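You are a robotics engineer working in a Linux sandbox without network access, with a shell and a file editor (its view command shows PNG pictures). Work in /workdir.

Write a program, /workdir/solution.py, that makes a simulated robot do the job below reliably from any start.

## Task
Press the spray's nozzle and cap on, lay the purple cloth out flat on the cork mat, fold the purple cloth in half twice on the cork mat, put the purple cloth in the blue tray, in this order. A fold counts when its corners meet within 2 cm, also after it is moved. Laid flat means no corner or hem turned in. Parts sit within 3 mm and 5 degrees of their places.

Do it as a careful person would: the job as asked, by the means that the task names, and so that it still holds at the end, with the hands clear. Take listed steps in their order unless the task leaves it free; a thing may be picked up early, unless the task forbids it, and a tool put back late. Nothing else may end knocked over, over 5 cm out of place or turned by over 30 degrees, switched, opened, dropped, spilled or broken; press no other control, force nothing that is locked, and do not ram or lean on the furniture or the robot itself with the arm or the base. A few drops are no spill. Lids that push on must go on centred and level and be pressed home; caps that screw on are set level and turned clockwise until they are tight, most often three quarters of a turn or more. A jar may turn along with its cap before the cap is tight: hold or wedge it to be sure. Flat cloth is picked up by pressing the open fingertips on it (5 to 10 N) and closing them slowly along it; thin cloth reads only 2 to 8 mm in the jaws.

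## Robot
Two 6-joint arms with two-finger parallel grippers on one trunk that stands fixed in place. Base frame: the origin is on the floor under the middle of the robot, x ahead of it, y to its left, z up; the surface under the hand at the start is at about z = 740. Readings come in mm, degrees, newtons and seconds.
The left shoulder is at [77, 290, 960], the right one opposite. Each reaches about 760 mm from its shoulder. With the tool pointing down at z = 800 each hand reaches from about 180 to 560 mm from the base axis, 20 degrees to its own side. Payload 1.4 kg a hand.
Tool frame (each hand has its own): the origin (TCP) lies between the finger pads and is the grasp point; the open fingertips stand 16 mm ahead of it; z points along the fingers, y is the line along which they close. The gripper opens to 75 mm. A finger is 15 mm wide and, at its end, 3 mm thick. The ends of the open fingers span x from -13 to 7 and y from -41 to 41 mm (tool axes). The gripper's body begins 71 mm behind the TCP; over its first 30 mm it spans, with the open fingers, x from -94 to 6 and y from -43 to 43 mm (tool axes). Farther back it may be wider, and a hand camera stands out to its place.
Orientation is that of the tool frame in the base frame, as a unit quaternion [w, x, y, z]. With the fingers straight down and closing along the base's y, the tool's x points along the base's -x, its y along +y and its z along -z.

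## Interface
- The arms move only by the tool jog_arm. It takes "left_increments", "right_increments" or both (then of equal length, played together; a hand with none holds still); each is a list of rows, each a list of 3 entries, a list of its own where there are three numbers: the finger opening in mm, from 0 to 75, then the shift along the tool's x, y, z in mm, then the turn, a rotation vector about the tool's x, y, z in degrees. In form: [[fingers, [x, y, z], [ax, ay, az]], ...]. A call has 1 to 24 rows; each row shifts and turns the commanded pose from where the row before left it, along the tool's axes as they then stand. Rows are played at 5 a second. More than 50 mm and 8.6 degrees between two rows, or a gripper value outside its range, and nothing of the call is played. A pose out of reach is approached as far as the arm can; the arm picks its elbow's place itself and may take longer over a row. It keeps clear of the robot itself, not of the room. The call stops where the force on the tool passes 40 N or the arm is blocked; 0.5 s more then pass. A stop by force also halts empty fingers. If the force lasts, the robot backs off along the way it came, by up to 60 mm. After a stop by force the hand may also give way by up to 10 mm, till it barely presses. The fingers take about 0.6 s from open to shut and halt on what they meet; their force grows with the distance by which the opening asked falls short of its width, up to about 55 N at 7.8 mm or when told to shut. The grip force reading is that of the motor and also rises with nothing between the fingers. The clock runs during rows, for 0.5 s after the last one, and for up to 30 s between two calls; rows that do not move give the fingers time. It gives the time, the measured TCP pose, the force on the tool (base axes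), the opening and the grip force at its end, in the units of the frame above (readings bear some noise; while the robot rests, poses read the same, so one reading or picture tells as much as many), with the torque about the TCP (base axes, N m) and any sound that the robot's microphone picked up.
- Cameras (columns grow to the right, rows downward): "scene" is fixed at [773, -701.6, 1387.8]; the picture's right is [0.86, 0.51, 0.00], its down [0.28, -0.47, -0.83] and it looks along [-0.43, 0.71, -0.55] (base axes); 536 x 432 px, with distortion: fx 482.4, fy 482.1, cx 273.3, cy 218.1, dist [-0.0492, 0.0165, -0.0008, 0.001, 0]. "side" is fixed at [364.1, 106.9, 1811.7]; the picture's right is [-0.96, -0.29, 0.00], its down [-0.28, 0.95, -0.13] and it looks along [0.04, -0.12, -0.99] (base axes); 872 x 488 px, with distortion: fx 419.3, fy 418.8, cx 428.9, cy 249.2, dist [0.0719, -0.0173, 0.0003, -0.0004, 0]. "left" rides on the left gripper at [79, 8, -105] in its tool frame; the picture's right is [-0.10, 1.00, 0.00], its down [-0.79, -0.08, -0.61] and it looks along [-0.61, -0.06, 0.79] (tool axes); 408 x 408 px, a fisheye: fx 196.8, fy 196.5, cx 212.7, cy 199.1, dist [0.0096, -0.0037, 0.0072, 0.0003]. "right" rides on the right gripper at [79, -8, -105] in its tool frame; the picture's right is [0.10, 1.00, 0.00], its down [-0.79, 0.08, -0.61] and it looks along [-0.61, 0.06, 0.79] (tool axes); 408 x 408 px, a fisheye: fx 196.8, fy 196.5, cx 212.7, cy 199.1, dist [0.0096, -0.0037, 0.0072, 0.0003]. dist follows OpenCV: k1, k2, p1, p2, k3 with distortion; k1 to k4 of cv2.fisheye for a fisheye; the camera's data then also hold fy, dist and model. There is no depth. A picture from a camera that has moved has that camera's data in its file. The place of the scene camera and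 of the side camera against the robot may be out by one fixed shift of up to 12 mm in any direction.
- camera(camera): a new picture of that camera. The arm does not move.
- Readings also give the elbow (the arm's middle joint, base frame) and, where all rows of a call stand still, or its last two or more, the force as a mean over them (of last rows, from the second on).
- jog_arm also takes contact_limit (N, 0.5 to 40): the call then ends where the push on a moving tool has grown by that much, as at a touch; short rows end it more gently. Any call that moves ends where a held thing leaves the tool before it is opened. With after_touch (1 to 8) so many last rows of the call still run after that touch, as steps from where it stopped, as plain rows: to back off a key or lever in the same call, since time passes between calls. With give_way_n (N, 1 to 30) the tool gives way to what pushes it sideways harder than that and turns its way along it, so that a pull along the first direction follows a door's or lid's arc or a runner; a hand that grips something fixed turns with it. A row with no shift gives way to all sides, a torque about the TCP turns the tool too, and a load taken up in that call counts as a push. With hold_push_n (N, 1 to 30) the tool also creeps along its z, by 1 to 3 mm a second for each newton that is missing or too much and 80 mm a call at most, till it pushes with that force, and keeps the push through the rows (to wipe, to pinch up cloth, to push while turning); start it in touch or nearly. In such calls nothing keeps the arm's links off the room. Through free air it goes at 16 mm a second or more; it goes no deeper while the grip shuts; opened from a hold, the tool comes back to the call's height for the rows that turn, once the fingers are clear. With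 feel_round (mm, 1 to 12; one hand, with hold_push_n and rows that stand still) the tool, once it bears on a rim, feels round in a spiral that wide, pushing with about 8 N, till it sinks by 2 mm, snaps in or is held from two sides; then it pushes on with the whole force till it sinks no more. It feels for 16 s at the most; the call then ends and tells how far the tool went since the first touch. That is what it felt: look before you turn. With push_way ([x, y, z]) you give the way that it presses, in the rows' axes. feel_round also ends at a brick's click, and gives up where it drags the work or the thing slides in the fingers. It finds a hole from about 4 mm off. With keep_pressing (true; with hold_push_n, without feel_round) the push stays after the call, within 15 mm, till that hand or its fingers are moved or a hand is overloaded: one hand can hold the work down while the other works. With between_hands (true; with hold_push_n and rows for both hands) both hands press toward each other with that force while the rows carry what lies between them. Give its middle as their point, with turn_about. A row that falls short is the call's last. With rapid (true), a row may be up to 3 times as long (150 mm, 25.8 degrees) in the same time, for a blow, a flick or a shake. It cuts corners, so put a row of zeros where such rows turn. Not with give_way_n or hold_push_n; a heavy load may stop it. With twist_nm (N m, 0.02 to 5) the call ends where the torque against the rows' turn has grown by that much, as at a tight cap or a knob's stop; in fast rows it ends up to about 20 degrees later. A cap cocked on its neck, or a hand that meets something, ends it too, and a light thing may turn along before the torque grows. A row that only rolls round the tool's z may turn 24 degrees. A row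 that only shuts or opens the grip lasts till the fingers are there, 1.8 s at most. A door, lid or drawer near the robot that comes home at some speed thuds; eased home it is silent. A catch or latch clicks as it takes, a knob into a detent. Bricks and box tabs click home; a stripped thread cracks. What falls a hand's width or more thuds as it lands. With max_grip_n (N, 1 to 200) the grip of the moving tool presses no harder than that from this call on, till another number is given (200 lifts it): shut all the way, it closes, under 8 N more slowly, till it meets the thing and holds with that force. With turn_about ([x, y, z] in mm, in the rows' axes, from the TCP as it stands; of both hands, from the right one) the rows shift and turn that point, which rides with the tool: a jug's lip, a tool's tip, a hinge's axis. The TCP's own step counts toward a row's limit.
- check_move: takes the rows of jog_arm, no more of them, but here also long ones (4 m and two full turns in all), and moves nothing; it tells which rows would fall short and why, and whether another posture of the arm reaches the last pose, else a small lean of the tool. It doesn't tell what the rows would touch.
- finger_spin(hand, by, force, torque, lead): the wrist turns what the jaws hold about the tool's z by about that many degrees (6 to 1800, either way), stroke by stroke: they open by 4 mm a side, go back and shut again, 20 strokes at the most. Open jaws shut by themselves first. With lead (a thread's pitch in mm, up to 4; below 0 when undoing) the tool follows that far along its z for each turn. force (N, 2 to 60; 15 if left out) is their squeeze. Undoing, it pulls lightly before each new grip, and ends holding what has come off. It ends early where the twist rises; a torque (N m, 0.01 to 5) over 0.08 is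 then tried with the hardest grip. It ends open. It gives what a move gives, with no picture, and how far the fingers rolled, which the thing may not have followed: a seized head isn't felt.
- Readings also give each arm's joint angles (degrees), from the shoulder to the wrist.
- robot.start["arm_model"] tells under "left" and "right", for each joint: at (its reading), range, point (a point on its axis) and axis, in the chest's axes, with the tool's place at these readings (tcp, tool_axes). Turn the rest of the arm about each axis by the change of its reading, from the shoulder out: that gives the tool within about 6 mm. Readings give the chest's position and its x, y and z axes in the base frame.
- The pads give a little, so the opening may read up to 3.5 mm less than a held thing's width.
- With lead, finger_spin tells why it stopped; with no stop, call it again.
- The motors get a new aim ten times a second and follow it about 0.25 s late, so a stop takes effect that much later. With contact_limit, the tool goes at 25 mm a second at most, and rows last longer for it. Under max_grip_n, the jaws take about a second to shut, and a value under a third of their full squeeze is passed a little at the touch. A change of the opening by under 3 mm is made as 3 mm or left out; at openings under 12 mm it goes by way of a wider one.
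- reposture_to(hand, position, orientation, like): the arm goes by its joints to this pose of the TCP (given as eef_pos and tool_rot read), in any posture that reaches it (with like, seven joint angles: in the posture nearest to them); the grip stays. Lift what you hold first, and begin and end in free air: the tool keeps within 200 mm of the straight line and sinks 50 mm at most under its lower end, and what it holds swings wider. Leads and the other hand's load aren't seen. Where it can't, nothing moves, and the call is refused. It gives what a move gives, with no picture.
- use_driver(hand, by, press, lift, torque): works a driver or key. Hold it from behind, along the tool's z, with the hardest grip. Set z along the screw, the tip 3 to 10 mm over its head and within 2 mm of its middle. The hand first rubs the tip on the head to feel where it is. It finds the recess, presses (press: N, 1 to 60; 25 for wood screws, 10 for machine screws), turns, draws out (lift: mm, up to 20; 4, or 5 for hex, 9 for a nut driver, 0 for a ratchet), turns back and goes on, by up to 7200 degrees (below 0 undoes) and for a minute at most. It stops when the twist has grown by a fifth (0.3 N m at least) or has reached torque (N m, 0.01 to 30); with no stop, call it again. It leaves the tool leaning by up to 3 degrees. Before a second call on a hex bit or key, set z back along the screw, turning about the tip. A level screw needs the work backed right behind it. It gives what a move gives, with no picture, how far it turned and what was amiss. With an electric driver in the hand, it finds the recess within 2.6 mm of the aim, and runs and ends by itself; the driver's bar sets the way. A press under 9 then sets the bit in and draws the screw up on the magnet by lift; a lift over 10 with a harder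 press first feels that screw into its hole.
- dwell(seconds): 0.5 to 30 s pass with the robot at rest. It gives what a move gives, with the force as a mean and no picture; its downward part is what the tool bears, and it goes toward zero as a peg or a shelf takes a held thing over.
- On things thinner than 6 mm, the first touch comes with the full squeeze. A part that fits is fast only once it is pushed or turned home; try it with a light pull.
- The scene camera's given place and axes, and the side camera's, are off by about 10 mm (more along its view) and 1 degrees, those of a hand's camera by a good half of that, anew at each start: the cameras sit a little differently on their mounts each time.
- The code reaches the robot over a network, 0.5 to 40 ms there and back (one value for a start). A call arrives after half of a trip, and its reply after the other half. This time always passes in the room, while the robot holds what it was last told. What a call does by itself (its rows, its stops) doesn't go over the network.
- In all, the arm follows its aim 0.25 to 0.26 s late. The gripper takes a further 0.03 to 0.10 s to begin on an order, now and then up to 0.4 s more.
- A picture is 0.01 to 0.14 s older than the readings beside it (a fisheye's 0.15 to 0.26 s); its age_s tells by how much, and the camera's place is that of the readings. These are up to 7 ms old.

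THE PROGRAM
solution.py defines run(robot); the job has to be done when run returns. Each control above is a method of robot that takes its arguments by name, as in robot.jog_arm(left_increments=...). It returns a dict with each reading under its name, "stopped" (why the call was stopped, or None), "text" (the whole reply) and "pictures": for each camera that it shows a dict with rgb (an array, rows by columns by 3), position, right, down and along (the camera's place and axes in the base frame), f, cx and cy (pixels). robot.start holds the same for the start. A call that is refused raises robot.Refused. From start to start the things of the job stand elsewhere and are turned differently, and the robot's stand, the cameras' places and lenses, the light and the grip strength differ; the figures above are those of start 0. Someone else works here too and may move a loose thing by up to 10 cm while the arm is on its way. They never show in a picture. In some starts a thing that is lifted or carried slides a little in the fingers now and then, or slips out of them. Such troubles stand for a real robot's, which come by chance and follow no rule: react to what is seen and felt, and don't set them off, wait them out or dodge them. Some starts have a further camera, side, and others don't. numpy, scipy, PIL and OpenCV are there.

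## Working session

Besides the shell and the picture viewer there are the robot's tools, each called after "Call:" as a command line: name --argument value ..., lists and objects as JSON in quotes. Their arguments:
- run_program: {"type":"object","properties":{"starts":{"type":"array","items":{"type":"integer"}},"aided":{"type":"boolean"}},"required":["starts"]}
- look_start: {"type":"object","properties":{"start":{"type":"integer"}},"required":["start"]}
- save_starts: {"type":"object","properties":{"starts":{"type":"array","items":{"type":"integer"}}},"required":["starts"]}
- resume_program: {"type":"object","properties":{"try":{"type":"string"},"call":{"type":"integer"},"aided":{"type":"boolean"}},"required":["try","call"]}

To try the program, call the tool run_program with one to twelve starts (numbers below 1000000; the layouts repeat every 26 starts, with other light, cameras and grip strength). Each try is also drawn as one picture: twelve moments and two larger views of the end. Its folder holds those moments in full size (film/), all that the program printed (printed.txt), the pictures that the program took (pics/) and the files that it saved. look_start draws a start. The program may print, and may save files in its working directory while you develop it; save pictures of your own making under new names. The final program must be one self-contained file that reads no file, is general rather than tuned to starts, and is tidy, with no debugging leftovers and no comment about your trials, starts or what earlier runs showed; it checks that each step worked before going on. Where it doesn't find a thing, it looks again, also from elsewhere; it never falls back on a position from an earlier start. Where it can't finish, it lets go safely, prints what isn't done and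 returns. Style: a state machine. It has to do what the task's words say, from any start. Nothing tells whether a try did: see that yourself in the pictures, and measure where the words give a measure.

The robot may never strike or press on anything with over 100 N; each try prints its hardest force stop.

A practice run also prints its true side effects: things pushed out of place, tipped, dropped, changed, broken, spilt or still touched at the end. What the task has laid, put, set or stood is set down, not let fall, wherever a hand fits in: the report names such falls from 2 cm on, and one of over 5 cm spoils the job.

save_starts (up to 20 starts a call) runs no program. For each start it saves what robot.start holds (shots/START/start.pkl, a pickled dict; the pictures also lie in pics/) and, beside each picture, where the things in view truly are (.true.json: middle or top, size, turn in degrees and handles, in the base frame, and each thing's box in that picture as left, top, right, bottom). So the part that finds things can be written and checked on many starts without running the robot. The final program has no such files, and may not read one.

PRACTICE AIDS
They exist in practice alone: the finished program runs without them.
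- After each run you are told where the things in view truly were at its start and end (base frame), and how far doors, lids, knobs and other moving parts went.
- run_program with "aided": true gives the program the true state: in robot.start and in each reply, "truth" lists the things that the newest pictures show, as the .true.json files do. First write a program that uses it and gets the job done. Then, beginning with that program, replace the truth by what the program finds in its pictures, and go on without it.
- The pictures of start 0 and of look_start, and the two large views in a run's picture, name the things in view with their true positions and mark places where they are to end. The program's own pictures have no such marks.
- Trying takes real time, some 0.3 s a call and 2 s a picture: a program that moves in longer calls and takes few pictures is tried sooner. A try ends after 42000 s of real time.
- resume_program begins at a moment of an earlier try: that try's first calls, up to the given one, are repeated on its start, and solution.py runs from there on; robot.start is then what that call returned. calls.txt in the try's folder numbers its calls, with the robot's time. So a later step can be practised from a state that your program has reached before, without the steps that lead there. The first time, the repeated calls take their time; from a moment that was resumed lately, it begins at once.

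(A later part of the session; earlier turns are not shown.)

```bash
cd /workdir; cat src/cloth.py src/clothsee.py
```

```text
# ---------------------------------------------------------------- handling the cloth

SHUT = 1.2


def outline_in(views, plan, z=MAT_Z + 2.0):
    """The outline of the largest patch of cloth that views show, or None."""
    round_brush = cv2.getStructuringElement(cv2.MORPH_ELLIPSE, (9, 9))
    patches = blobs(cv2.morphologyEx(cloth_map(views, plan, z).astype(np.uint8), cv2.MORPH_CLOSE, round_brush), 4000)
    return Outline(patches[0], plan, views) if patches else None


def survey(rig, aside=0.0):
    """The cloth's outline, seen from above by both hands' cameras, which follow it if it lies off the mat's middle."""
    centre = rig.mat.centre
    plan = TopMap(centre - [260.0, 400.0, 0.0], centre + [340.0, 520.0, 0.0])
    for otherwise in (150.0, -70.0, 0.0):
        poses = {arm: (vec(min(centre[0] - 90.0, 410.0), centre[1] + arm.kin.sign * 150.0 + aside, 1010.0),
                       tool_axes(aside / 6.0 - arm.kin.sign * 25.0, 22.0)) for arm in rig.arms}
        glide(rig, poses, {arm: [OPEN] for arm in rig.arms})
        found = outline_in([arm.look() for arm in rig.arms], plan)
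        better = otherwise if found is None else np.clip(found.centre[1] - centre[1], -70.0, 150.0)
        if found is not None and abs(better - aside) < 120.0:
            return found
        aside = better
    raise Failed("the cloth is not to be seen")


def pinch_postures(spots, weight, tilt=10.0):
    """Postures for the hands at spots, and their cost.

    A spot is a point for the fingertips, a direction that the jaws are to be near, and any further points to be reached."""
    costs = {arm: weight * np.abs(wrap(2.0 * (YAWS + 90.0 - heading(jaws)))) / 2.0 + 0.15 * np.abs(wrap(YAWS - outward(arm, tip)))
             + 0.7 * np.abs(TILTS - tilt) + np.maximum(TILTS - 30.0, 0.0) + sum(strain(arm, *tip_pose(point, POSTURES)) for point in further)
             for arm, (tip, jaws, *further) in spots.items()}
    return best_postures({arm: spot[0] for arm, spot in spots.items()}, dict.fromkeys(spots, POSTURES), costs, (0.0, 70.0))


def hover(rig, seen, tips, postures):
    """Bring the hands over spots of the cloth and check that it still lies as it was seen. Returns the hands' views."""
    goals = {arm: tip_pose(tips[arm] + UP * 115.0, postures[arm]) if arm in tips else home(arm)
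             for arm in rig.arms if arm not in holding(rig)}
    glide(rig, goals)
    rig.play({arm: path(arm.aimed, tip_pose(tips[arm] + UP * 70.0, postures[arm])) for arm in tips})
    views = {}
    for arm, tip in tips.items():
        if norm(tip_of(arm.pose) - tip - UP * 70.0) > 25.0:
            raise Failed(f"the {arm.side} hand did not get over the cloth")
        view = views[arm] = arm.look()
        view.origin, view.axes = arm.model.camera(arm.q)
        near = (norm(seen.plan.xy - tip[:2]) < 70.0) & (ndimage.distance_transform_edt(seen.mask) > 8.0)
        missing = np.mean(seen.plan.of(view, bare(view.image), MAT_Z + 2.0)[near] > 0.5)
        log('   hover', arm.side, yt(postures[arm]), round(float(missing), 2))
        if missing > 0.15:
            raise Failed("the cloth is not where it was seen")
    return views


def press(arm, poses, push, grips=None, **options):
    """Play poses while the fingertips are pressed down."""
    return arm.play(poses, grips, hold_push_n=push, push_way=(arm.axes.T @ -UP).tolist(), max_grip_n=200.0, **options)


def stroke(rig, shifts, openings, push):
    """Hand by hand, press the fingertips down and move the fingers from one opening to another while the hand shifts."""
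    wait, rows = 9, 7
    for arm, shift in shifts.items():
        poses = [None] * wait + [(arm.aimed[0] + shift * k / rows, arm.aimed[1]) for k in range(1, rows + 1)] + [None]
        press(arm, poses, push, [openings[0]] * wait + list(np.linspace(*openings, rows + 1)[1:]))


def lower(rig, tips, postures, opening, height=12.0, rounds=1):
    """Bring the open fingertips to a height over spots, placed so that they land on them under a push."""
    goals = {arm: tip_pose(tips[arm] - 7.0 * at_height(postures[arm][:, 2], 0.0) + UP * height, postures[arm]) for arm in tips}
    rig.play({arm: path(arm.aimed, goals[arm], 15.0) + [None] for arm in tips}, dict.fromkeys(tips, [opening]))
    for _ in range(rounds):
        settle(rig, goals)


def pinch(rig, tips, postures, opening, shifts=None):
    """Pinch the cloth up at spots. A hand that gets nothing tries once more, pressing harder."""
    lower(rig, tips, postures, opening)
    stroke(rig, shifts or dict.fromkeys(tips, np.zeros(3)), (opening, SHUT), 7.0)
    log('   pinch', [(arm.side[0], (tip_of(arm.pose) - tips[arm]).round(1).tolist(), arm.width, arm.force[2]) for arm in tips])
    for arm in set(tips) - set(holding(rig)):
        rise(rig, [arm], UP * 12.0)
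        lower(rig, {arm: at_height(tip_of(arm.pose), MAT_Z)}, postures, opening)
        stroke(rig, {arm: np.zeros(3)}, (opening, SHUT), 10.0)
        log('   repinch', arm.side, arm.width)
    check_grip(rig, list(tips), opening)


def check_grip(rig, arms, opening):
    if set(holding(rig)) != set(arms):
        release(rig, arms, opening)
        raise Failed("the fingers did not get the cloth")


def settle(rig, goals):
    """Work off what the soft joints have left of a move."""
    fixes = {arm: (arm.aimed[0] + 0.85 * (point - arm.point), from_rotvec(0.7 * to_rotvec(axes @ arm.axes.T)) @ arm.aimed[1])
             for arm, (point, axes) in goals.items()}
    rig.play({arm: [fix, None] for arm, fix in fixes.items()})


def rise(rig, arms, by=UP * 70.0):
    rig.play({arm: path(arm.pose, (arm.point + by, arm.axes), 12.0) for arm in arms})


def release(rig, arms, opening=40.0):
    rig.play(dict.fromkeys(arms, [None] * 4), dict.fromkeys(arms, np.linspace(SHUT, opening, 5)[1:]))
    rise(rig, arms)


def holding(rig):
    return [arm for arm in rig.arms if arm.grip == SHUT and 0.4 < arm.width < 14.0]


def waypoints(stages, step=60.0):
    """Points at most a step apart on the straight ways between stages, without the first."""
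    points = []
    for a, b in zip(stages, stages[1:]):
        count = int(np.ceil(max(np.abs(b - a).max(), 1.0) / step))
        points += [a + (b - a) * k / count for k in range(1, count + 1)]
    return points


def carry(rig, ways, wishes, step=22.0):
    """Lead the cloth along ways, and check that it stays in the hands."""
    poses, cost = plan_carry({arm: arm.aimed for arm in ways}, ways, wishes, step)
    if cost > 1000.0:
        raise Failed("the hands cannot follow the way that the cloth has to go")
    stopped = rig.play(poses)
    if stopped or set(holding(rig)) != set(ways):
        raise Failed(f"the cloth was not carried all the way ({stopped or 'it left the fingers'})")


def work_place(rig):
    """Where the flat cloth's middle is to lie: all on the mat, as handy as may be, and with room between it and the bottle."""
    x, y, _ = rig.posts["bottle"][0]
    beside = min(abs(x - strip_edge(rig) + 14.0), abs(x - rig.mat.centre[0] + 110.0))
    least = y + 128.0 + np.sqrt(max(145.0 ** 2 - beside ** 2, 95.0 ** 2))
    return rig.mat.centre + np.clip(vec(450.0, max(least, -80.0), MAT_Z) - rig.mat.centre, [-16.0, -24.0, 0.0], [16.0, 22.0, 0.0])


def strip_edge(rig):
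    """How far ahead the once folded cloth's loose edges are to lie."""
    return max(rig.mat.centre[0] - 30.0, 430.0)


def drape(rig, arm):
    """Let the cloth hang from one hand and draw it across the mat, so that its lowest corner trails."""
    tip, side = tip_of(arm.aimed), arm.kin.sign
    middle = vec(min(rig.mat.centre[0], 470.0), *rig.mat.centre[1:])
    way = waypoints([tip, at_height(tip, max(tip[2], MAT_Z + 120.0)), middle + vec(0.0, side * 290.0, 340.0),
                     middle + vec(0.0, side * -50.0, 40.0), middle + vec(0.0, side * -130.0, 16.0)])
    carry(rig, {arm: way}, {arm: [tool_axes(side * -45.0, 15.0)] * len(way)}, 26.0)
    release(rig, [arm])


def fetch(rig, seen, corners, depth=24.0):
    """Take the first of some corners that a hand reaches well, and drape the cloth from it."""
    options = []
    for rank, corner in enumerate(corners):
        tip = corner.point + unit(corner.inward + unit(seen.centre - corner.point)) * depth
        for arm in rig.arms:
            postures, cost = pinch_postures({arm: (tip, np.cross(UP, corner.inward))}, 0.3)
            options.append((cost + 40.0 * rank + 60.0 * (arm is rig.right), arm, tip, postures))
    cost, arm, tip, postures = min(options, key=lambda option: option[0])
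    if cost > 1000.0:
        raise Failed("the cloth is out of reach")
    hover(rig, seen, {arm: tip}, postures)
    pinch(rig, {arm: tip}, postures, 52.0)
    drape(rig, arm)


class Span:
    """Both hands holding the cloth. A stage is the middle between them, their line's turn from the y axis and their distance."""

    def __init__(self, rig):
        self.rig = rig
        self.first = self.stage()
        self.axes = {arm: rot(2, -self.first[3]) @ arm.axes for arm in rig.arms}

    def stage(self):
        left, right = (tip_of(arm.aimed) for arm in self.rig.arms)
        return np.r_[(left + right) / 2.0, wrap(heading(left - right) - 90.0), norm((left - right)[:2])]

    def go(self, stages, step=22.0, lean=0.0):
        """Go through stages, leaning the hands about their line by the end."""
        scale = vec(1.0, 1.0, 1.0, 3.0, 1.0)
        way = [stage / scale for stage in waypoints([stage * scale for stage in [self.stage()] + stages])]
        leans = np.linspace(0.0, lean, len(way) + 1)[1:]
        ways = {arm: [w[:3] + arm.kin.sign * w[4] / 2.0 * along(90.0 + w[3]) for w in way] for arm in self.axes}
        wishes = {arm: [rot(2, w[3]) @ rot(1, -more) @ axes for w, more in zip(way, leans)] for arm, axes in self.axes.items()}
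        carry(self.rig, ways, wishes, step)

    def tension(self):
        left, right = self.rig.arms
        return float((right.force - left.force) @ unit(left.point - right.point)) / 2.0

    def stretch(self, most):
        """Draw the hands apart till the cloth is taut. Returns their distance."""
        stage, slack = self.stage(), None
        for _ in range(20):
            if stage[4] > most:
                break
            step = 4.0 if slack is not None and self.tension() > slack + 1.0 else 8.0
            out = along(90.0 + stage[3]) * step / 2.0
            self.rig.play({arm: [(arm.aimed[0] + arm.kin.sign * out, arm.aimed[1]), None, None] for arm in self.axes}, exact=True)
            stage = self.stage()
            slack = min(self.tension(), 1.5) if slack is None else slack
            if self.tension() > slack + 2.5:
                break
        log('   tension', round(self.tension(), 1), round(norm(tip_of(self.rig.left.pose) - tip_of(self.rig.right.pose))), round(stage[4]))
        return stage[4] + PAR['ease']


def hem_cost(seen, first, second):
    """How little the outline from one corner to another looks like a whole hem with clean corners."""
    chord = second.point - first.point
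    stretch = seen.stretch(first.index, first.index + (second.index - first.index) % len(seen.points))
    bend = np.abs(np.cross(stretch - first.point, unit(chord))[:, 2]).max()
    length = 0.5 * max(SIDE - 6.0 - norm(chord), 0.0) + 1.5 * max(norm(chord) - SIDE - 6.0, 0.0)
    return length + 0.6 * bend + sum(0.3 * max(90.0 - c.angle, 0.0) + 0.6 * max(c.angle - 92.0, 0.0) for c in (first, second))


def grip_spot(corner, depth):
    return corner.point + corner.inward * depth, np.cross(UP, corner.inward)


def choose_grips(rig, seen, corners, last, depth):
    """The two corners to spread the cloth from, other than those held last: spots and postures for the hands."""
    pairs = [(hem_cost(seen, a, b) + 60.0 * all(any(norm((c.point - p)[:2]) < 65.0 for p in last) for c in (a, b)), a, b)
             for a in corners for b in corners if norm(a.point - b.point) > 150.0]
    options = []
    for unlike, *pair in sorted(pairs, key=lambda pair: pair[0])[:5]:
        for ends in (pair, pair[::-1]):
            turn = abs(wrap(heading(ends[0].point - ends[1].point) - 90.0))
            if turn < 115.0:
                spots = {arm: grip_spot(corner, depth) for arm, corner in zip(rig.arms, ends)}
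                postures, cost = pinch_postures(spots, PAR['jw'])
                toward = (seen.centre - ends[0].point) @ np.cross(ends[0].point - ends[1].point, UP) > 0.0
                options.append((unlike + 0.06 * cost + 0.1 * turn + 6.0 * toward + 1000.0 * (cost > 1000.0), unlike,
                                {arm: spot[0] for arm, spot in spots.items()}, postures))
    cost, *best = min(options, key=lambda option: option[0], default=[1000.0])
    return best if cost < 1000.0 else None


def spread(rig, seen, tips, postures, opening=44.0):
    """Hang the cloth taut between both hands and lay it on the mat, the held edge leading. Returns where that edge ends."""
    def gathered(arm, axes, line):
        return 0.5 * opening * abs(axes[:, 1] @ line) * line

    hover(rig, seen, tips, postures)
    line = unit(tips[rig.left] - tips[rig.right])
    pinch(rig, tips, postures, opening, {arm: -arm.kin.sign * gathered(arm, postures[arm], line) - UP for arm in tips})
    span, place = Span(rig), work_place(rig)
    first = span.first
    way = -np.sign((seen.centre - first[:3]) @ along(first[3]))
    end = place[0] + way * 112.0
    start = np.clip(end - way * 390.0, 240.0, 710.0)

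    def stage(x, z):
        return vec(x, place[1], MAT_Z + z, 0.0, width)

    width = first[4]
    span.go([first + vec(0.0, 0.0, 110.0, 0.0, 0.0), stage(np.clip(first[0], 380.0, 500.0), 320.0)], 30.0)
    width = span.stretch(330.0)
    span.go([stage(start, 315.0)], 30.0)
    spy('hang')
    level = max(abs(end - start) - 275.0, 71.0)
    span.go([stage(start + way * 70.0, 240.0), stage(start + way * level, 240.0)] + [stage(end - way * back, z) for back, z in PAR['prof']])
    costs = {arm: angle_between(POSTURES, span.axes[arm]) + angle_between(POSTURES, arm.axes)
             + strain(arm, *tip_pose(tip_of(arm.aimed), halfway(POSTURES, arm.axes)), spare=-5.0) for arm in tips}
    level_postures, cost = best_postures({arm: tip_of(arm.aimed) for arm in tips}, dict.fromkeys(tips, POSTURES), costs)
    if cost > 1000.0:
        release(rig, rig.arms)
        return []
    log('   laid', way, first[3], first[4], width, [(yt(span.axes[a]), yt(level_postures[a])) for a in tips])
    rig.play({arm: path(arm.aimed, tip_pose(tip_of(arm.aimed), level_postures[arm])) for arm in tips})
    spy('laid')
    shifts = {arm: arm.kin.sign * gathered(arm, arm.axes, along(90.0)) + way * gathered(arm, arm.axes, along(0.0)) for arm in tips}
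    stroke(rig, shifts, (SHUT, opening), 4.0)
    ends = [tip_of(arm.pose) for arm in tips]
    rise(rig, rig.arms)
    return ends


# ---------------------------------------------------------------- seeing the cloth

SIDE = 297.0


def purple(image):
    """How purple each pixel is, from 0 to 1."""
    red, green, blue = np.moveaxis(image / (image.sum(-1, keepdims=True) + 0.08), -1, 0)
    return np.clip(np.minimum((red + blue) / 2.0 - green, 3.0 * (np.minimum(red, blue) - green)) / 0.075, 0.0, 1.0)


def bare(image):
    """How surely each pixel shows the bench, the mat or the tray, from 0 to 1."""
    return (1.0 - purple(image)) * ((image.max(-1) > 0.55) | (image[..., 0] > 1.5 * image[..., 2] + 0.05))


class TopMap:
    """A plan of the bench at 1 mm a cell; rows run along x and columns along y."""

    def __init__(self, low, high):
        self.low = np.asarray(low, float)[:2]
        x, y = np.meshgrid(np.arange(low[0], high[0]), np.arange(low[1], high[1]), indexing="ij")
        self.xy = np.stack([x, y], -1)

    def of(self, view, image, z):
        return view.sample(image, np.dstack([self.xy, np.full(self.xy.shape[:2], z)]))


def cloth_map(views, plan, z=MAT_Z + 2.0):
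    """Cells that some view shows purple and none shows as bare bench, mat or tray."""
    cloth, ground = (np.max([plan.of(view, kind(view.image), z) for view in views], axis=0) for kind in (purple, bare))
    return (cloth > 0.5) & (ground < 0.5)


class Outline:
    """The cloth's outline on the bench, as points 1 mm apart, with its convex corners."""

    def __init__(self, mask, plan, views):
        self.mask, self.plan, self.views = mask, plan, views
        contour = max(cv2.findContours(mask.astype(np.uint8), cv2.RETR_EXTERNAL, cv2.CHAIN_APPROX_NONE)[0], key=len)
        points = ndimage.gaussian_filter1d(contour[:, 0, ::-1] + plan.low, 1.5, axis=0, mode="wrap")
        points = np.vstack([points, points[:1]])
        length = np.concatenate([[0.0], np.cumsum(norm(np.diff(points, axis=0)))])
        steps = np.arange(0.0, length[-1], 1.0)
        self.points = np.column_stack([np.interp(steps, length, column) for column in points.T] + [0 * steps + MAT_Z])
        self.area = cv2.contourArea(contour) / SIDE ** 2
        self.centre = at_height(plan.xy[mask].mean(0), MAT_Z)
        if self.turning(20).sum() < 0:
            self.points = self.points[::-1]
        turning = self.turning(22)
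        peaks = (turning == ndimage.maximum_filter1d(turning, 41, mode="wrap")) & (turning > 28.0)
        self.corners = [Corner(self, index) for index in np.flatnonzero(peaks)]

    def turning(self, reach):
        ahead = np.roll(self.points, -reach, 0) - self.points
        return wrap(heading(ahead) - heading(np.roll(ahead, reach, 0)))

    def stretch(self, first, last):
        return self.points[np.arange(first, last) % len(self.points)]


class Corner:
    """A convex corner of the outline: its point, its inner angle and the direction into the cloth."""

    def __init__(self, outline, index):
        self.index = index
        self.point = outline.points[index]
        back, ahead = outline.stretch(index - 40, index - 8)[::-1], outline.stretch(index + 8, index + 40)
        self.sides = [unit(side[16:].mean(0) - side[:16].mean(0)) for side in (back, ahead)]
        self.angle = np.degrees(np.arccos(np.clip(self.sides[0] @ self.sides[1], -1.0, 1.0)))
        self.inward = unit(unit(back.mean(0) - self.point) + unit(ahead.mean(0) - self.point))


class Quad:
    """Four straight lines fitted to an outline. The corners run anticlockwise."""

    def __init__(self, outline):
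        points = outline.points
        box = np.pad(cv2.boxPoints(cv2.minAreaRect(points[:, :2].astype(np.float32))), [(0, 0), (0, 1)], constant_values=MAT_Z)
        corners = box[np.argsort(heading(box - box.mean(0)))].astype(float)
        for _ in range(4):
            ways = np.roll(corners, -1, 0) - corners
            share = ((points[:, None] - corners) * ways).sum(-1) / norm(ways) ** 2
            off = np.cross(points[:, None] - corners, unit(ways))[..., 2]
            lines = []
            for k in range(4):
                near = (np.abs(off).argmin(1) == k) & (np.abs(share[:, k] - 0.5) < 0.42)
                slope, shift = np.polyfit(share[near, k], off[near, k], 1) if near.sum() > 20 else (0.0, 0.0)
                out = np.cross(unit(ways[k]), UP)
                lines.append((corners[k] + shift * out, ways[k] + slope * out))
            corners = np.array([p + u * np.cross(q - p, v)[2] / np.cross(u, v)[2] for (p, u), (q, v) in zip(lines[-1:] + lines, lines)])
        self.corners, self.centre = corners, corners.mean(0)
        self.ways = np.roll(corners, -1, 0) - corners
        self.sides = norm(self.ways)
        self.gaps = norm(points[:, None] - corners).min(0)
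        self.wobble = np.abs(off).min(1).max()


def reach_of(view, point, way, aside):
    """How far the cloth reaches from a point near its middle along a way, on lines moved aside by up to a vector."""
    steps = np.arange(85.0, 200.0, 0.5)
    points = point + steps[:, None] * way + np.linspace(0.0, 1.0, 7)[:, None, None] * aside
    red, _, blue = np.moveaxis(view.image, -1, 0)
    cork = view.sample((red - blue) / (red + blue + 0.05), points) > 0.12
    bench = view.sample(bare(view.image), points) > 0.85
    return float(np.median(steps[(cork | bench).argmax(1)]))


class Tray:
    """The blue tray: a square with a low rim."""

    HALF, FLOOR, RIM = 108.0, 744.0, 770.0

    def __init__(self, centre, yaw):
        self.centre, self.axes = at_height(centre, self.FLOOR), rot(2, yaw)

    @classmethod
    def find(cls, views, mat):
        """The tray, if the views together show all of it."""
        plan = TopMap(mat.centre - [250.0, 100.0, 0.0], mat.centre + [480.0, 620.0, 0.0])
        mask = np.zeros(plan.xy.shape[:2], bool)
        for view in views:
            red, green, blue = np.moveaxis(view.image / (view.image.sum(-1, keepdims=True) + 0.1), -1, 0)
            shown = ((green - red > 0.05) & (blue - green > 0.06)).astype(np.float32)
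            mask |= (plan.of(view, shown, cls.FLOOR) > 0.5) & (plan.of(view, shown, cls.RIM) > 0.5)
        patches = blobs(mask, 5000)
        if not patches:
            return None
        centre, sides, yaw = cv2.minAreaRect(plan.xy[patches[0]].astype(np.float32))
        log('   tray', np.array(centre) - mat.centre[:2], np.array(sides), yaw)
        return cls(centre, (yaw + 45.0) % 90.0 - 45.0) if np.abs(np.array(sides) - 2.0 * cls.HALF).max() < 22.0 else None

    def local(self, points):
        return ((points - self.centre) @ self.axes)[..., :2]
```

```bash
cd /workdir; cat src/exp_fold3.py src/exp_job.py src/exp_base.py src/dev.py
```

```text
def at_corner(hold, e=None):
    if MATTRUE[0] is None: return ''
    C = tc(); e = hold.corner if e is None else e
    d = np.column_stack([(C - e) @ hold.way, (C - e) @ hold.side, C[:, 2] - e[2]]); return ' '.join(f'{i}:{ints(d[i])}' for i in range(4) if norm(d[i]) < 80)
def ytl(A):
    L=np.degrees(np.arcsin(A[2,1])); return yt(A)+(int(round(L)),)
def lying(tag, holds, pic=True):
    if MATTRUE[0] is None: return log('   ',tag,*[ytl(a.axes) for a in holds])
    W[0].rig.look('scene').tag = tag
    for a in holds:
        if pic and globals().get('HANDS'): a.glimpse().tag = tag
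    log('   ', tag, *[f'{a.side[0]} w{a.width} {ytl(a.axes)} ' + at_corner(h) for a, h in holds.items()])
def held(tag, holds):
    if MATTRUE[0] is None: return log('   ',tag,*[ytl(a.axes) for a in holds],round(gap(*[balls(a,*a.pose) for a in W[0].rig.arms])) if W[0] else '')
    W[0].rig.look('scene').tag = tag
    log('   ', tag, *[f'{a.side[0]} w{a.width} {ytl(a.axes)} ' + at_corner(h, tip_of(a.pose)) for a, h in holds.items()])
def both(tag, arm, hold, goal, wish):
    miss=int(angle_between(arm.axes,wish))
    if MATTRUE[0] is None: return log('   ',tag,ytl(arm.axes),miss)
    W[0].rig.look('scene').tag = tag
    log('   ', tag, f'w{arm.width}', miss, at_corner(hold, tip_of(arm.pose)), '|', at_corner(goal))

def draw(what,*a):
    if not globals().get('DRAW'): return
    v={k:random.choice(o) for k,o in DRAW.get(what,{}).items()}
    if v: PAR.update(v); log('DRAW',what,v)
PAR.update(dips=(1.3,2.4),pushes=(7.,10.),far=430.,overs=(6.,-4.),in3=26.,g3=40.,lean3=0.,fall3=(20.,0.),h3=[22,26,32,42,52,58,58,58],prof3=((110.,58.),(58.,50.),(22.,30.),(0.,14.)),hx=11.,lean1=15.,pre=20.,depth1=21.,depth2=20.,fall2=(20.,30.),
  arc2=[[(20,65,.98,-5,5,-5),(45,90,.98,-20,10,-10)],[(70,75,.98,-35,15,-15),(90,58,.98,-45,20,-15)],[(110,50,.98,-45,25,-15)],[(130,46,.98,-35,30,-15)],[(150,42,.98,-22,35,-15)],[(168,32,.99,-8,40,-15),(180,14,1.,0,40,-15)]])
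def stack(tag,arm):
    if MATTRUE[0] is None: return log('   ',tag,ytl(arm.axes))
    W[0].rig.look('scene').tag=tag; C=tc(); (a,b),(c,d)=LAST['prs']; C=C[[a,b,d,c]]
    log('   ',tag,f'w{arm.width}',ytl(arm.axes),'grip',ints(C[3]-tip_of(arm.pose)),'DAB-C',*[ints(p-C[3]) for p in C[:3]],'max',int(norm(C[:,None]-C).max()))

PAR.update(how3='stroke',more2=2.,fine=(20.,36.),overs=(6.,2.))
def closeups(q,tag):
    rig=W[0].rig
    if not globals().get('CLOSE') or tag=='look': return
    todo=[]
    if tag=='fold1' and q.sides.min()<175: todo=[(vec(1,1,0),45.,55.),(vec(1,-1,0),-45.,55.)]
    if tag in('fold2','tray') and q.sides.max()<200: todo=[(vec(1,-1,0),b,e) for b,e in ((-45.,45.),(-100.,45.),(-70.,75.))]
    for d,b,e in todo:
        p=q.corners[(q.corners@d).argmax()]
        try: v=eye_on(rig,p-10*d,b,e)
        except Failed as x: v=None
        if v is None: log('   no closeup',b,e); continue
        v.tag='close_'+tag; v.mount=(q.corners,p); w=v.origin-p; log('   closeup',tag,int(heading(w)),int(np.degrees(np.arcsin(unit(w)[2]))),int(norm(w)))
    if todo:
        glide(rig,{a:home(a) for a in rig.arms}); v=rig.look('scene'); v.tag='far_'+tag; v.mount=(q.corners,p)
PAR.update(lean2=40.,sink1=6.)
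def arcs(a,b,c): return [[(20,65,a,-5,5,-5),(45,90,a,-20,10,-10)],[(70,75,b,-35,15,-15),(90,58,b,-45,20,-15)],[(110,50,c,-45,25,-15)],[(130,46,c,-35,30,-15)],[(150,42,.98,-22,35,-15)],[(168,32,.99,-8,40,-15),(180,14,1.,0,40,-15)]]
PAR.update(dips=(1.3,1.6),pushes=(7.,20.),leads=(2.,3.),slack=(0.,8.,16.),arc2=arcs(.9,.92,.95))
PAR.update(fall1=(22.,(9.,5.),24.),fall2=(18.,(11.,8.),28.),fall3=(20.,(0.,5.)))
def tw(n): return world(T(n)['centre'])
def st(tag,*names):
    if MATTRUE[0] is None: return
    log('   ',tag,[(n,tw(n).round(1).tolist(),T(n).get('yaw'),T(n).get('tilt')) for n in names if any(n in k for k in W[0].truth)])
def misalign(arm,held,bottle):
    if MATTRUE[0] is None: return
    believed=arm.point+arm.axes@held.centre-bottle.centre; true=tw(held.name)-tw('bottle')+UP*13.5
    e=true-believed; a=unit(np.cross(arm.axes[:,1],UP))
    log('   MISALIGN ahead',round(e@a,1),'side',round(e@arm.axes[:,1],1),'z',round(e[2],1),yt(arm.axes))
def print(*a): log('PRINT',*a)
def experiment(w,rig,extra):
    G=globals()
    if rig is None: job=Job(w); w.rig=job.rig; name='calibrate'
    else: job,name=extra
    name=(rig and G.get('FORCE')) or name
    state=getattr(job,name); next_variant()
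    if rig is not None and getattr(job,'bottle',None) is None and not job.loose: job.bottle=Bottle(tw('bottle')-UP*13.5)
    if not hasattr(job.rig,'tray'): job.rig.tray=None
    if rig is not None: job.recheck=job.look_at_cloth if job.rig.tray else job.locate_tray
    for a in job.rig.arms: a.__dict__.setdefault('empty',SHUT)
    if G.get('SHUTS') and rig is None:
        for i in range(99):
            try: os.mkdir(f'/tmp/var_{TAG}_s{i}'); G['SHUT']=SHUTS[i%len(SHUTS)]; log('SHUT',SHUT); break
            except FileExistsError: pass
    if not hasattr(job,'seen'):
        job.seen=survey(job.rig) if not job.loose and name not in('look_at_cloth','fold_second') else None
    now=lambda: getattr(job.rig,'reply',{'t':0})['t']
    try:
        while state and state.__name__ not in STOP and now()<G.get('TMAX',400):
            log('STATE',state.__name__,now())
            try: state=state()
            except (Failed,w.Refused) as e:
                log('FAILED',e); state=None if G.get('NOREC') else job.recover
            if state and state.__name__=='find_parts' and G.get('NOSPRAY'):
                job.loose=[]; job.bottle=Bottle(tw('bottle')-UP*13.5); state=job.locate_tray
            if state and state.__name__=='finish' and G.get('LOOP'): log('DONE',now()); job.visits={}; state=job.start_over('again',job.open_square)
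            if state and G.get('LOOP') and MATTRUE[0] is not None:
                if state.__name__=='take_end' and LAST.get('m1',0)>20: state=job.start_over('miss1',job.open_strip)
                if state.__name__=='stow_cloth' and LAST.get('m2',0)>36: state=job.start_over('miss2',job.open_square)
            if state and state.__name__ in CHECK: checkpoint(state.__name__,(job,state.__name__))
    except GiveUp as e: job.stand_down(e)
    log('END',now(),job.visits)
import random
def tc(): return np.array([world(c) for c in T('cloth')['own_corners']])
def yt(A): return int(heading(-A[:,0])),int(round(np.degrees(np.arcsin(-A[2,0]))))
def spy(tag):
    if MATTRUE[0] is None or not globals().get('SPY'): return
    W[0].rig.look('scene').tag=tag; log('   spy',tag,[(int(norm(tc()-tip_of(a.pose)).argmin()),ints(min(tc()-tip_of(a.pose),key=norm)),a.width) for a in W[0].rig.arms],ints(tc()))
LAST={}
import random
def LEAN():
    LAST['lean']=random.choice(globals().get('LEANS',[0.,25.])); return LAST['lean']
def before():
    if MATTRUE[0] is not None: LAST['before']=tc()
def px(plan,p): return tuple(np.int32(np.array(plan.xy.shape[:2])-1-(np.asarray(p)[:2]-plan.low))[::-1].tolist())
def save_top():
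    im=LAST['im']; plan=LAST['plan']; c=LAST['c']
    u,v=px(plan,c); u=int(np.clip(u,240,im.shape[1]-240)); v=int(np.clip(v,220,im.shape[0]-220))
    out=im[v-220:v+220,u-240:u+240].copy()
    cv2.putText(out,LAST['text'],(5,432),0,.7,(0,255,255),2); cv2.imwrite(LAST['file'],out)
def mark(tips,unlike):
    for p in tips.values(): cv2.circle(LAST['im'],px(LAST['plan'],p),9,(0,255,0),2)
    LAST['text']+=f' u{unlike:.0f}'; save_top()
    if MATTRUE[0] is not None: log('   choose',round(unlike),[(int(norm(tc()-p).argmin()),int(norm(tc()-p).min())) for p in tips.values()])
def show(o,q,tag):
    plan=o.plan; view=o.views[0]
    im=np.clip(plan.of(view,view.image,745)[::-1,::-1,::-1]*190,0,255).astype(np.uint8).copy()
    for p in o.points[::4]: cv2.circle(im,px(plan,p),0,(0,255,255),-1)
    for k in o.corners: cv2.putText(im,str(int(k.angle)),px(plan,k.point-k.inward*16),0,.55,(255,255,255),1)
    text=f'{tag} a{o.area:.2f}'
    log('   QUAD',tag,'area',round(o.area,3),'sides',q.sides,'gaps',q.gaps,'wob',round(q.wobble,1))
    if MATTRUE[0] is not None:
        C=tc(); t=T('cloth'); text+=f" o{t['lies_open']}"
        for i,p in enumerate(C):
            cv2.circle(im,px(plan,p),4,(0,0,255),-1);cv2.putText(im,f'{i}:{int(p[2]-743)}',px(plan,p+[-16,0,0]),0,.55,(0,0,255),1)
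        log('   TRUE',tag,t['lies_open'],'top',t['top_z'],'sides',norm(C-np.roll(C,-1,0)).round(),'z',(C[:,2]-743).round())
        if tag=='fold1' and 'before' in LAST:
            B=LAST['before']; far=np.argsort(-B[:,0]); prs=[(i,min(far[2:],key=lambda j:abs(B[j,1]-B[i,1]))) for i in sorted(far[:2],key=lambda i:-B[i,1])]
            LAST['m1']=max(norm(C[i]-C[j]) for i,j in prs); LAST['prs']=prs; log('   MISS1',ints(prs),[ints(C[i]-C[j]) for i,j in prs])
            text+=' m'+str([int(norm(C[i]-C[j])) for i,j in prs])
        if tag in('fold2','tray') and 'prs' in LAST:
            (a,b),(c,d)=LAST['prs']; m=int(norm(C[:,None]-C).max())
            log('   MISS2',tag,'max',m,'first',[ints(C[i]-C[j]) for i,j in LAST['prs']],'second',[ints(C[i]-C[j]) for i,j in ((c,a),(d,b))])
            text+=f' m{m}'; LAST['m2']=m
    LAST.update(im=im,plan=plan,text=text,c=o.centre,file=f'top_{NCALL[0]:04d}.png'); save_top()
    for v in o.views: v.tag='survey_'+tag
    closeups(q,tag)
PAR=dict(want1=0.,want2=0.,g3=0.,short=170.,long=30.,quarter=180.,skew=0.,taut=0,ease=-3.)
PROFS=dict(old=[(35.,30.),(0.,14.)],high=[(24.,75.),(7.,32.),(0.,12.)])
BASE=dict(jaws='t',jw=.3,depth=26.,open=44.,prof=PROFS['high'],ease=-3.)
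PAR.update(BASE)
def draw(what,good=True):
    c=random.choice; v={}
    if not globals().get('DRAW'): return
    if what=='spread':
        PAR.update(BASE)
        if good:
            v=dict(c([dict(jaws='t',depth=26.,open=44.),dict(jaws='t',depth=20.,open=36.),dict(jaws='y',depth=24.,open=38.,jw=1.),dict(jaws='r',depth=26.,open=40.,jw=1.)]),p=c(['old','high','high']),ease=c([-8.,-3.]))
            PAR['prof']=PROFS[v['p']]
    if what=='fold1': v=dict(taut=c([0,-3.]),ease=-3.,want1=c([0.,4.]))
    if what=='fold2': v=dict(skew=c([0.,8.,16.]),want2=4.)
    PAR.update(v); log('DRAW',what,v)
def ints(a): return str(np.round(a).astype(int).tolist()).replace(' ','')
def truehalves(arm,way):
    if MATTRUE[0] is None: return ''
    d=tc()-tip_of(arm.pose); return ints(d@way)+ints(d@np.cross(way,UP))
def rel(tag,arms,way,wish):
    if MATTRUE[0] is None or not globals().get('SPY'): return
    v=W[0].rig.look('scene'); v.tag=tag; d=tc()-at_height(np.mean([tip_of(a.pose) for a in arms],0),743)
    log('   ',tag,int(angle_between(arms[0].axes,wish)),'along',ints(d@way),'out',ints(d@np.cross(way,UP)),'z',ints(d[:,2]),'w',[a.width for a in arms])
def closeup(arm,point,yaw,tag):
    pts=at_height(point,787.)+45*np.stack([np.cos(np.radians(YAWS)),np.sin(np.radians(YAWS)),0*YAWS],-1)
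    cost=np.abs(wrap(YAWS-yaw))+2*np.abs(TILTS-20)+strain(arm,pts,POSTURES,(0.,60.)); k=cost.argmin()
    if cost[k]>1000: return log('   no closeup')
    other=[a for a in arm.rig.arms if a is not arm][0]
    glide(arm.rig,{arm:(pts[k]+UP*70,POSTURES[k]),other:home(other)}); arm.move(pts[k],POSTURES[k]); v=arm.look(); v.tag='close_'+tag; arm.shift(UP*70)
def closeups(q,tag):
    rig=W[0].rig
    if not globals().get('CLOSE'): return
    if tag=='fold1' and q.sides.min()<175:
        closeup(rig.left,q.corners[(q.corners@vec(1,1,0)).argmax()],-120,tag); closeup(rig.right,q.corners[(q.corners@vec(1,-1,0)).argmax()],120,tag)
    if tag=='fold2' and q.sides.max()<190:
        closeup(rig.right,q.corners[(q.corners@vec(1,-1,0)).argmax()],120,tag)
def next_variant():
    for i,v in enumerate(globals().get('VARIANTS',[])):
        try: os.mkdir(f'/tmp/var_{TAG}_{i}')
        except FileExistsError: continue
        PAR.update(v); log('VARIANT',v); return
def tag(v,t): v.tag=t
import types,pickle,os,io,builtins,traceback
np.set_printoptions(precision=1,suppress=True,linewidth=160)
_log=open('dev.txt','w')
NCALL=[0];CALLS=[]
def log(*a):
    builtins.print(f'[{NCALL[0]}]',*[np.round(x,2) if isinstance(x,float) else x for x in a],file=_log,flush=True)
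class Wrap:
    def __init__(s,robot): s.r=robot;s.start=robot.start;s.Refused=robot.Refused;s.truth={};s.note(robot.start);s.pics=[];s.rig=None
    def note(s,r):
        for t in r.get('truth') or []:
            if 'centre' in t or t['name'] not in s.truth: s.truth[t['name']]=t
    def __getattr__(s,n):
        def f(**k):
            r=getattr(s.r,n)(**k);NCALL[0]+=1;s.note(r)
            if n!='camera': CALLS.append((NCALL[0],n,k,{a:b for a,b in r.items() if a not in('pictures','truth','text')}))
            if r.get('stopped'): log('STOP',n,r['stopped'])
            for l in r.get('text','').split('\n'):
                if l and not l.startswith(('t:','left_','right_','chest','left joints','right joints','stopped in row','stops so far','hardest press')) and n!='camera': log('TEXT',l[:300])
            return r
        return f
SHOTS=[]
_View=View
class View(_View):
    def __init__(s,p):
        super().__init__(p); s.pic=p; s.n=NCALL[0]; s.tag=''
        w=W[0]
        if w is not None:
            s.truth=dict(w.truth)
            if w.rig is not None and w.rig.mat is not None: s.arms={a.side:(a.pose,a.width,a.q,a.model.camera_mount()) for a in w.rig.arms}
        SHOTS.append(s)
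        if len(SHOTS)>12: SHOTS[-12]=types.SimpleNamespace(**{k:v for k,v in SHOTS[-12].__dict__.items() if k!='image' and (k!='pic' or SHOTS[-12].tag or globals().get('ALLSHOTS'))})
W=[None]
def dump():
    rig=W[0].rig
    pickle.dump(({a:b for a,b in W[0].start.items() if a not in('pictures','truth','text')},CALLS),open('calls.pkl','wb'))
    pickle.dump(dict(mat=(rig.mat.centre,rig.mat.axes) if rig and rig.mat else None,shots=[{k:v for k,v in s.__dict__.items() if k in('pic','n','tag','truth','arms','origin','axes','mount')} for s in SHOTS if s.tag or globals().get('ALLSHOTS')]),open('shots.pkl','wb'))
def T(name):
    return [t for n,t in W[0].truth.items() if name in n][0]
def world(p):
    m=W[0].rig.mat
    return m.centre+(np.array(p,float)-MATTRUE[0])@m.axes.T
MATTRUE=[None]
class _P(pickle.Pickler):
    def persistent_id(s,o): return 'robot' if o is W[0] else None
    def reducer_override(s,o):
        if isinstance(o,type) and globals().get(o.__name__) is o and o.__name__ in MINE: return _cls,(o.__name__,)
        return NotImplemented
def _cls(n): return globals()[n]
def _enc(o,seen):
    if o is W[0]: return ('@robot',)
    if isinstance(o,type): return ('@cls',o.__name__)
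    if type(o).__name__ in MINE:
        if id(o) in seen: return ('@ref',id(o))
        seen.add(id(o)); return ('@obj',type(o).__name__,id(o),_enc({k:v for k,v in o.__dict__.items() if k not in('reply','pic','truth','seen','arms0','recheck')},seen))
    if isinstance(o,dict): return ('@dict',[(_enc(k,seen),_enc(v,seen)) for k,v in o.items()])
    if isinstance(o,list): return [_enc(v,seen) for v in o]
    if isinstance(o,tuple): return ('@tup',[_enc(v,seen) for v in o])
    return o
def _dec(o,seen):
    if isinstance(o,list): return [_dec(v,seen) for v in o]
    if isinstance(o,tuple):
        if o[0]=='@robot': return W[0]
        if o[0]=='@cls': return globals()[o[1]]
        if o[0]=='@ref': return seen[o[1]]
        if o[0]=='@tup': return tuple(_dec(v,seen) for v in o[1])
        if o[0]=='@dict': return {_dec(k,seen):_dec(v,seen) for k,v in o[1]}
        x=seen[o[2]]=object.__new__(globals()[o[1]]);x.__dict__.update(_dec(o[3],seen));return x
    return o
class _Mine:
    def __contains__(s,n): return isinstance(globals().get(n),type) and getattr(globals()[n],'__module__','')==Rig.__module__ and n!='Wrap'
MINE=_Mine()
def checkpoint(name,extra=None):
    rig=W[0].rig
    rig.left.play([None])
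    W[0].truth['@last']={k:v for k,v in LAST.items() if k in('prs','before')}
    pickle.dump((_enc((rig,extra),set()),NCALL[0],MATTRUE[0],W[0].truth),open(f'ck_{rig.reply["t"]:.1f}.pkl','wb'))
    log('CHECKPOINT',name,'t',rig.reply['t'],'call',NCALL[0])
def begin(robot):
    W[0]=w=Wrap(robot)
    if robot.start['t']>0:
        import glob
        fs=sorted(glob.glob(f'/workdir/runs/*/ck_{robot.start["t"]:.1f}.pkl'))
        for f in fs[::-1]:
            st,NCALL[0],MATTRUE[0],tr=pickle.load(open(f,'rb'))
            rig,extra=_dec(st,{})
            if norm(rig.right.kin.forward(rig.right.q)[0]-robot.start['right_eef_pos'])<1.5: break
        else: raise SystemExit('no checkpoint '+str(fs))
        w.truth={**tr,**w.truth};LAST.update(tr.get('@last',{}));w.rig=rig;[a.resync(False) for a in rig.arms];rig.reply=robot.start
        return rig,extra
    if 'cork mat' in w.truth: MATTRUE[0]=np.array(w.truth['cork mat']['top'])
    return None,None
def run(robot):
    rig,extra=begin(robot)
    try: experiment(W[0],rig,extra)
    except Exception:
        log(traceback.format_exc()); builtins.print('EXC',traceback.format_exc()[-100:])
    finally: dump()
```

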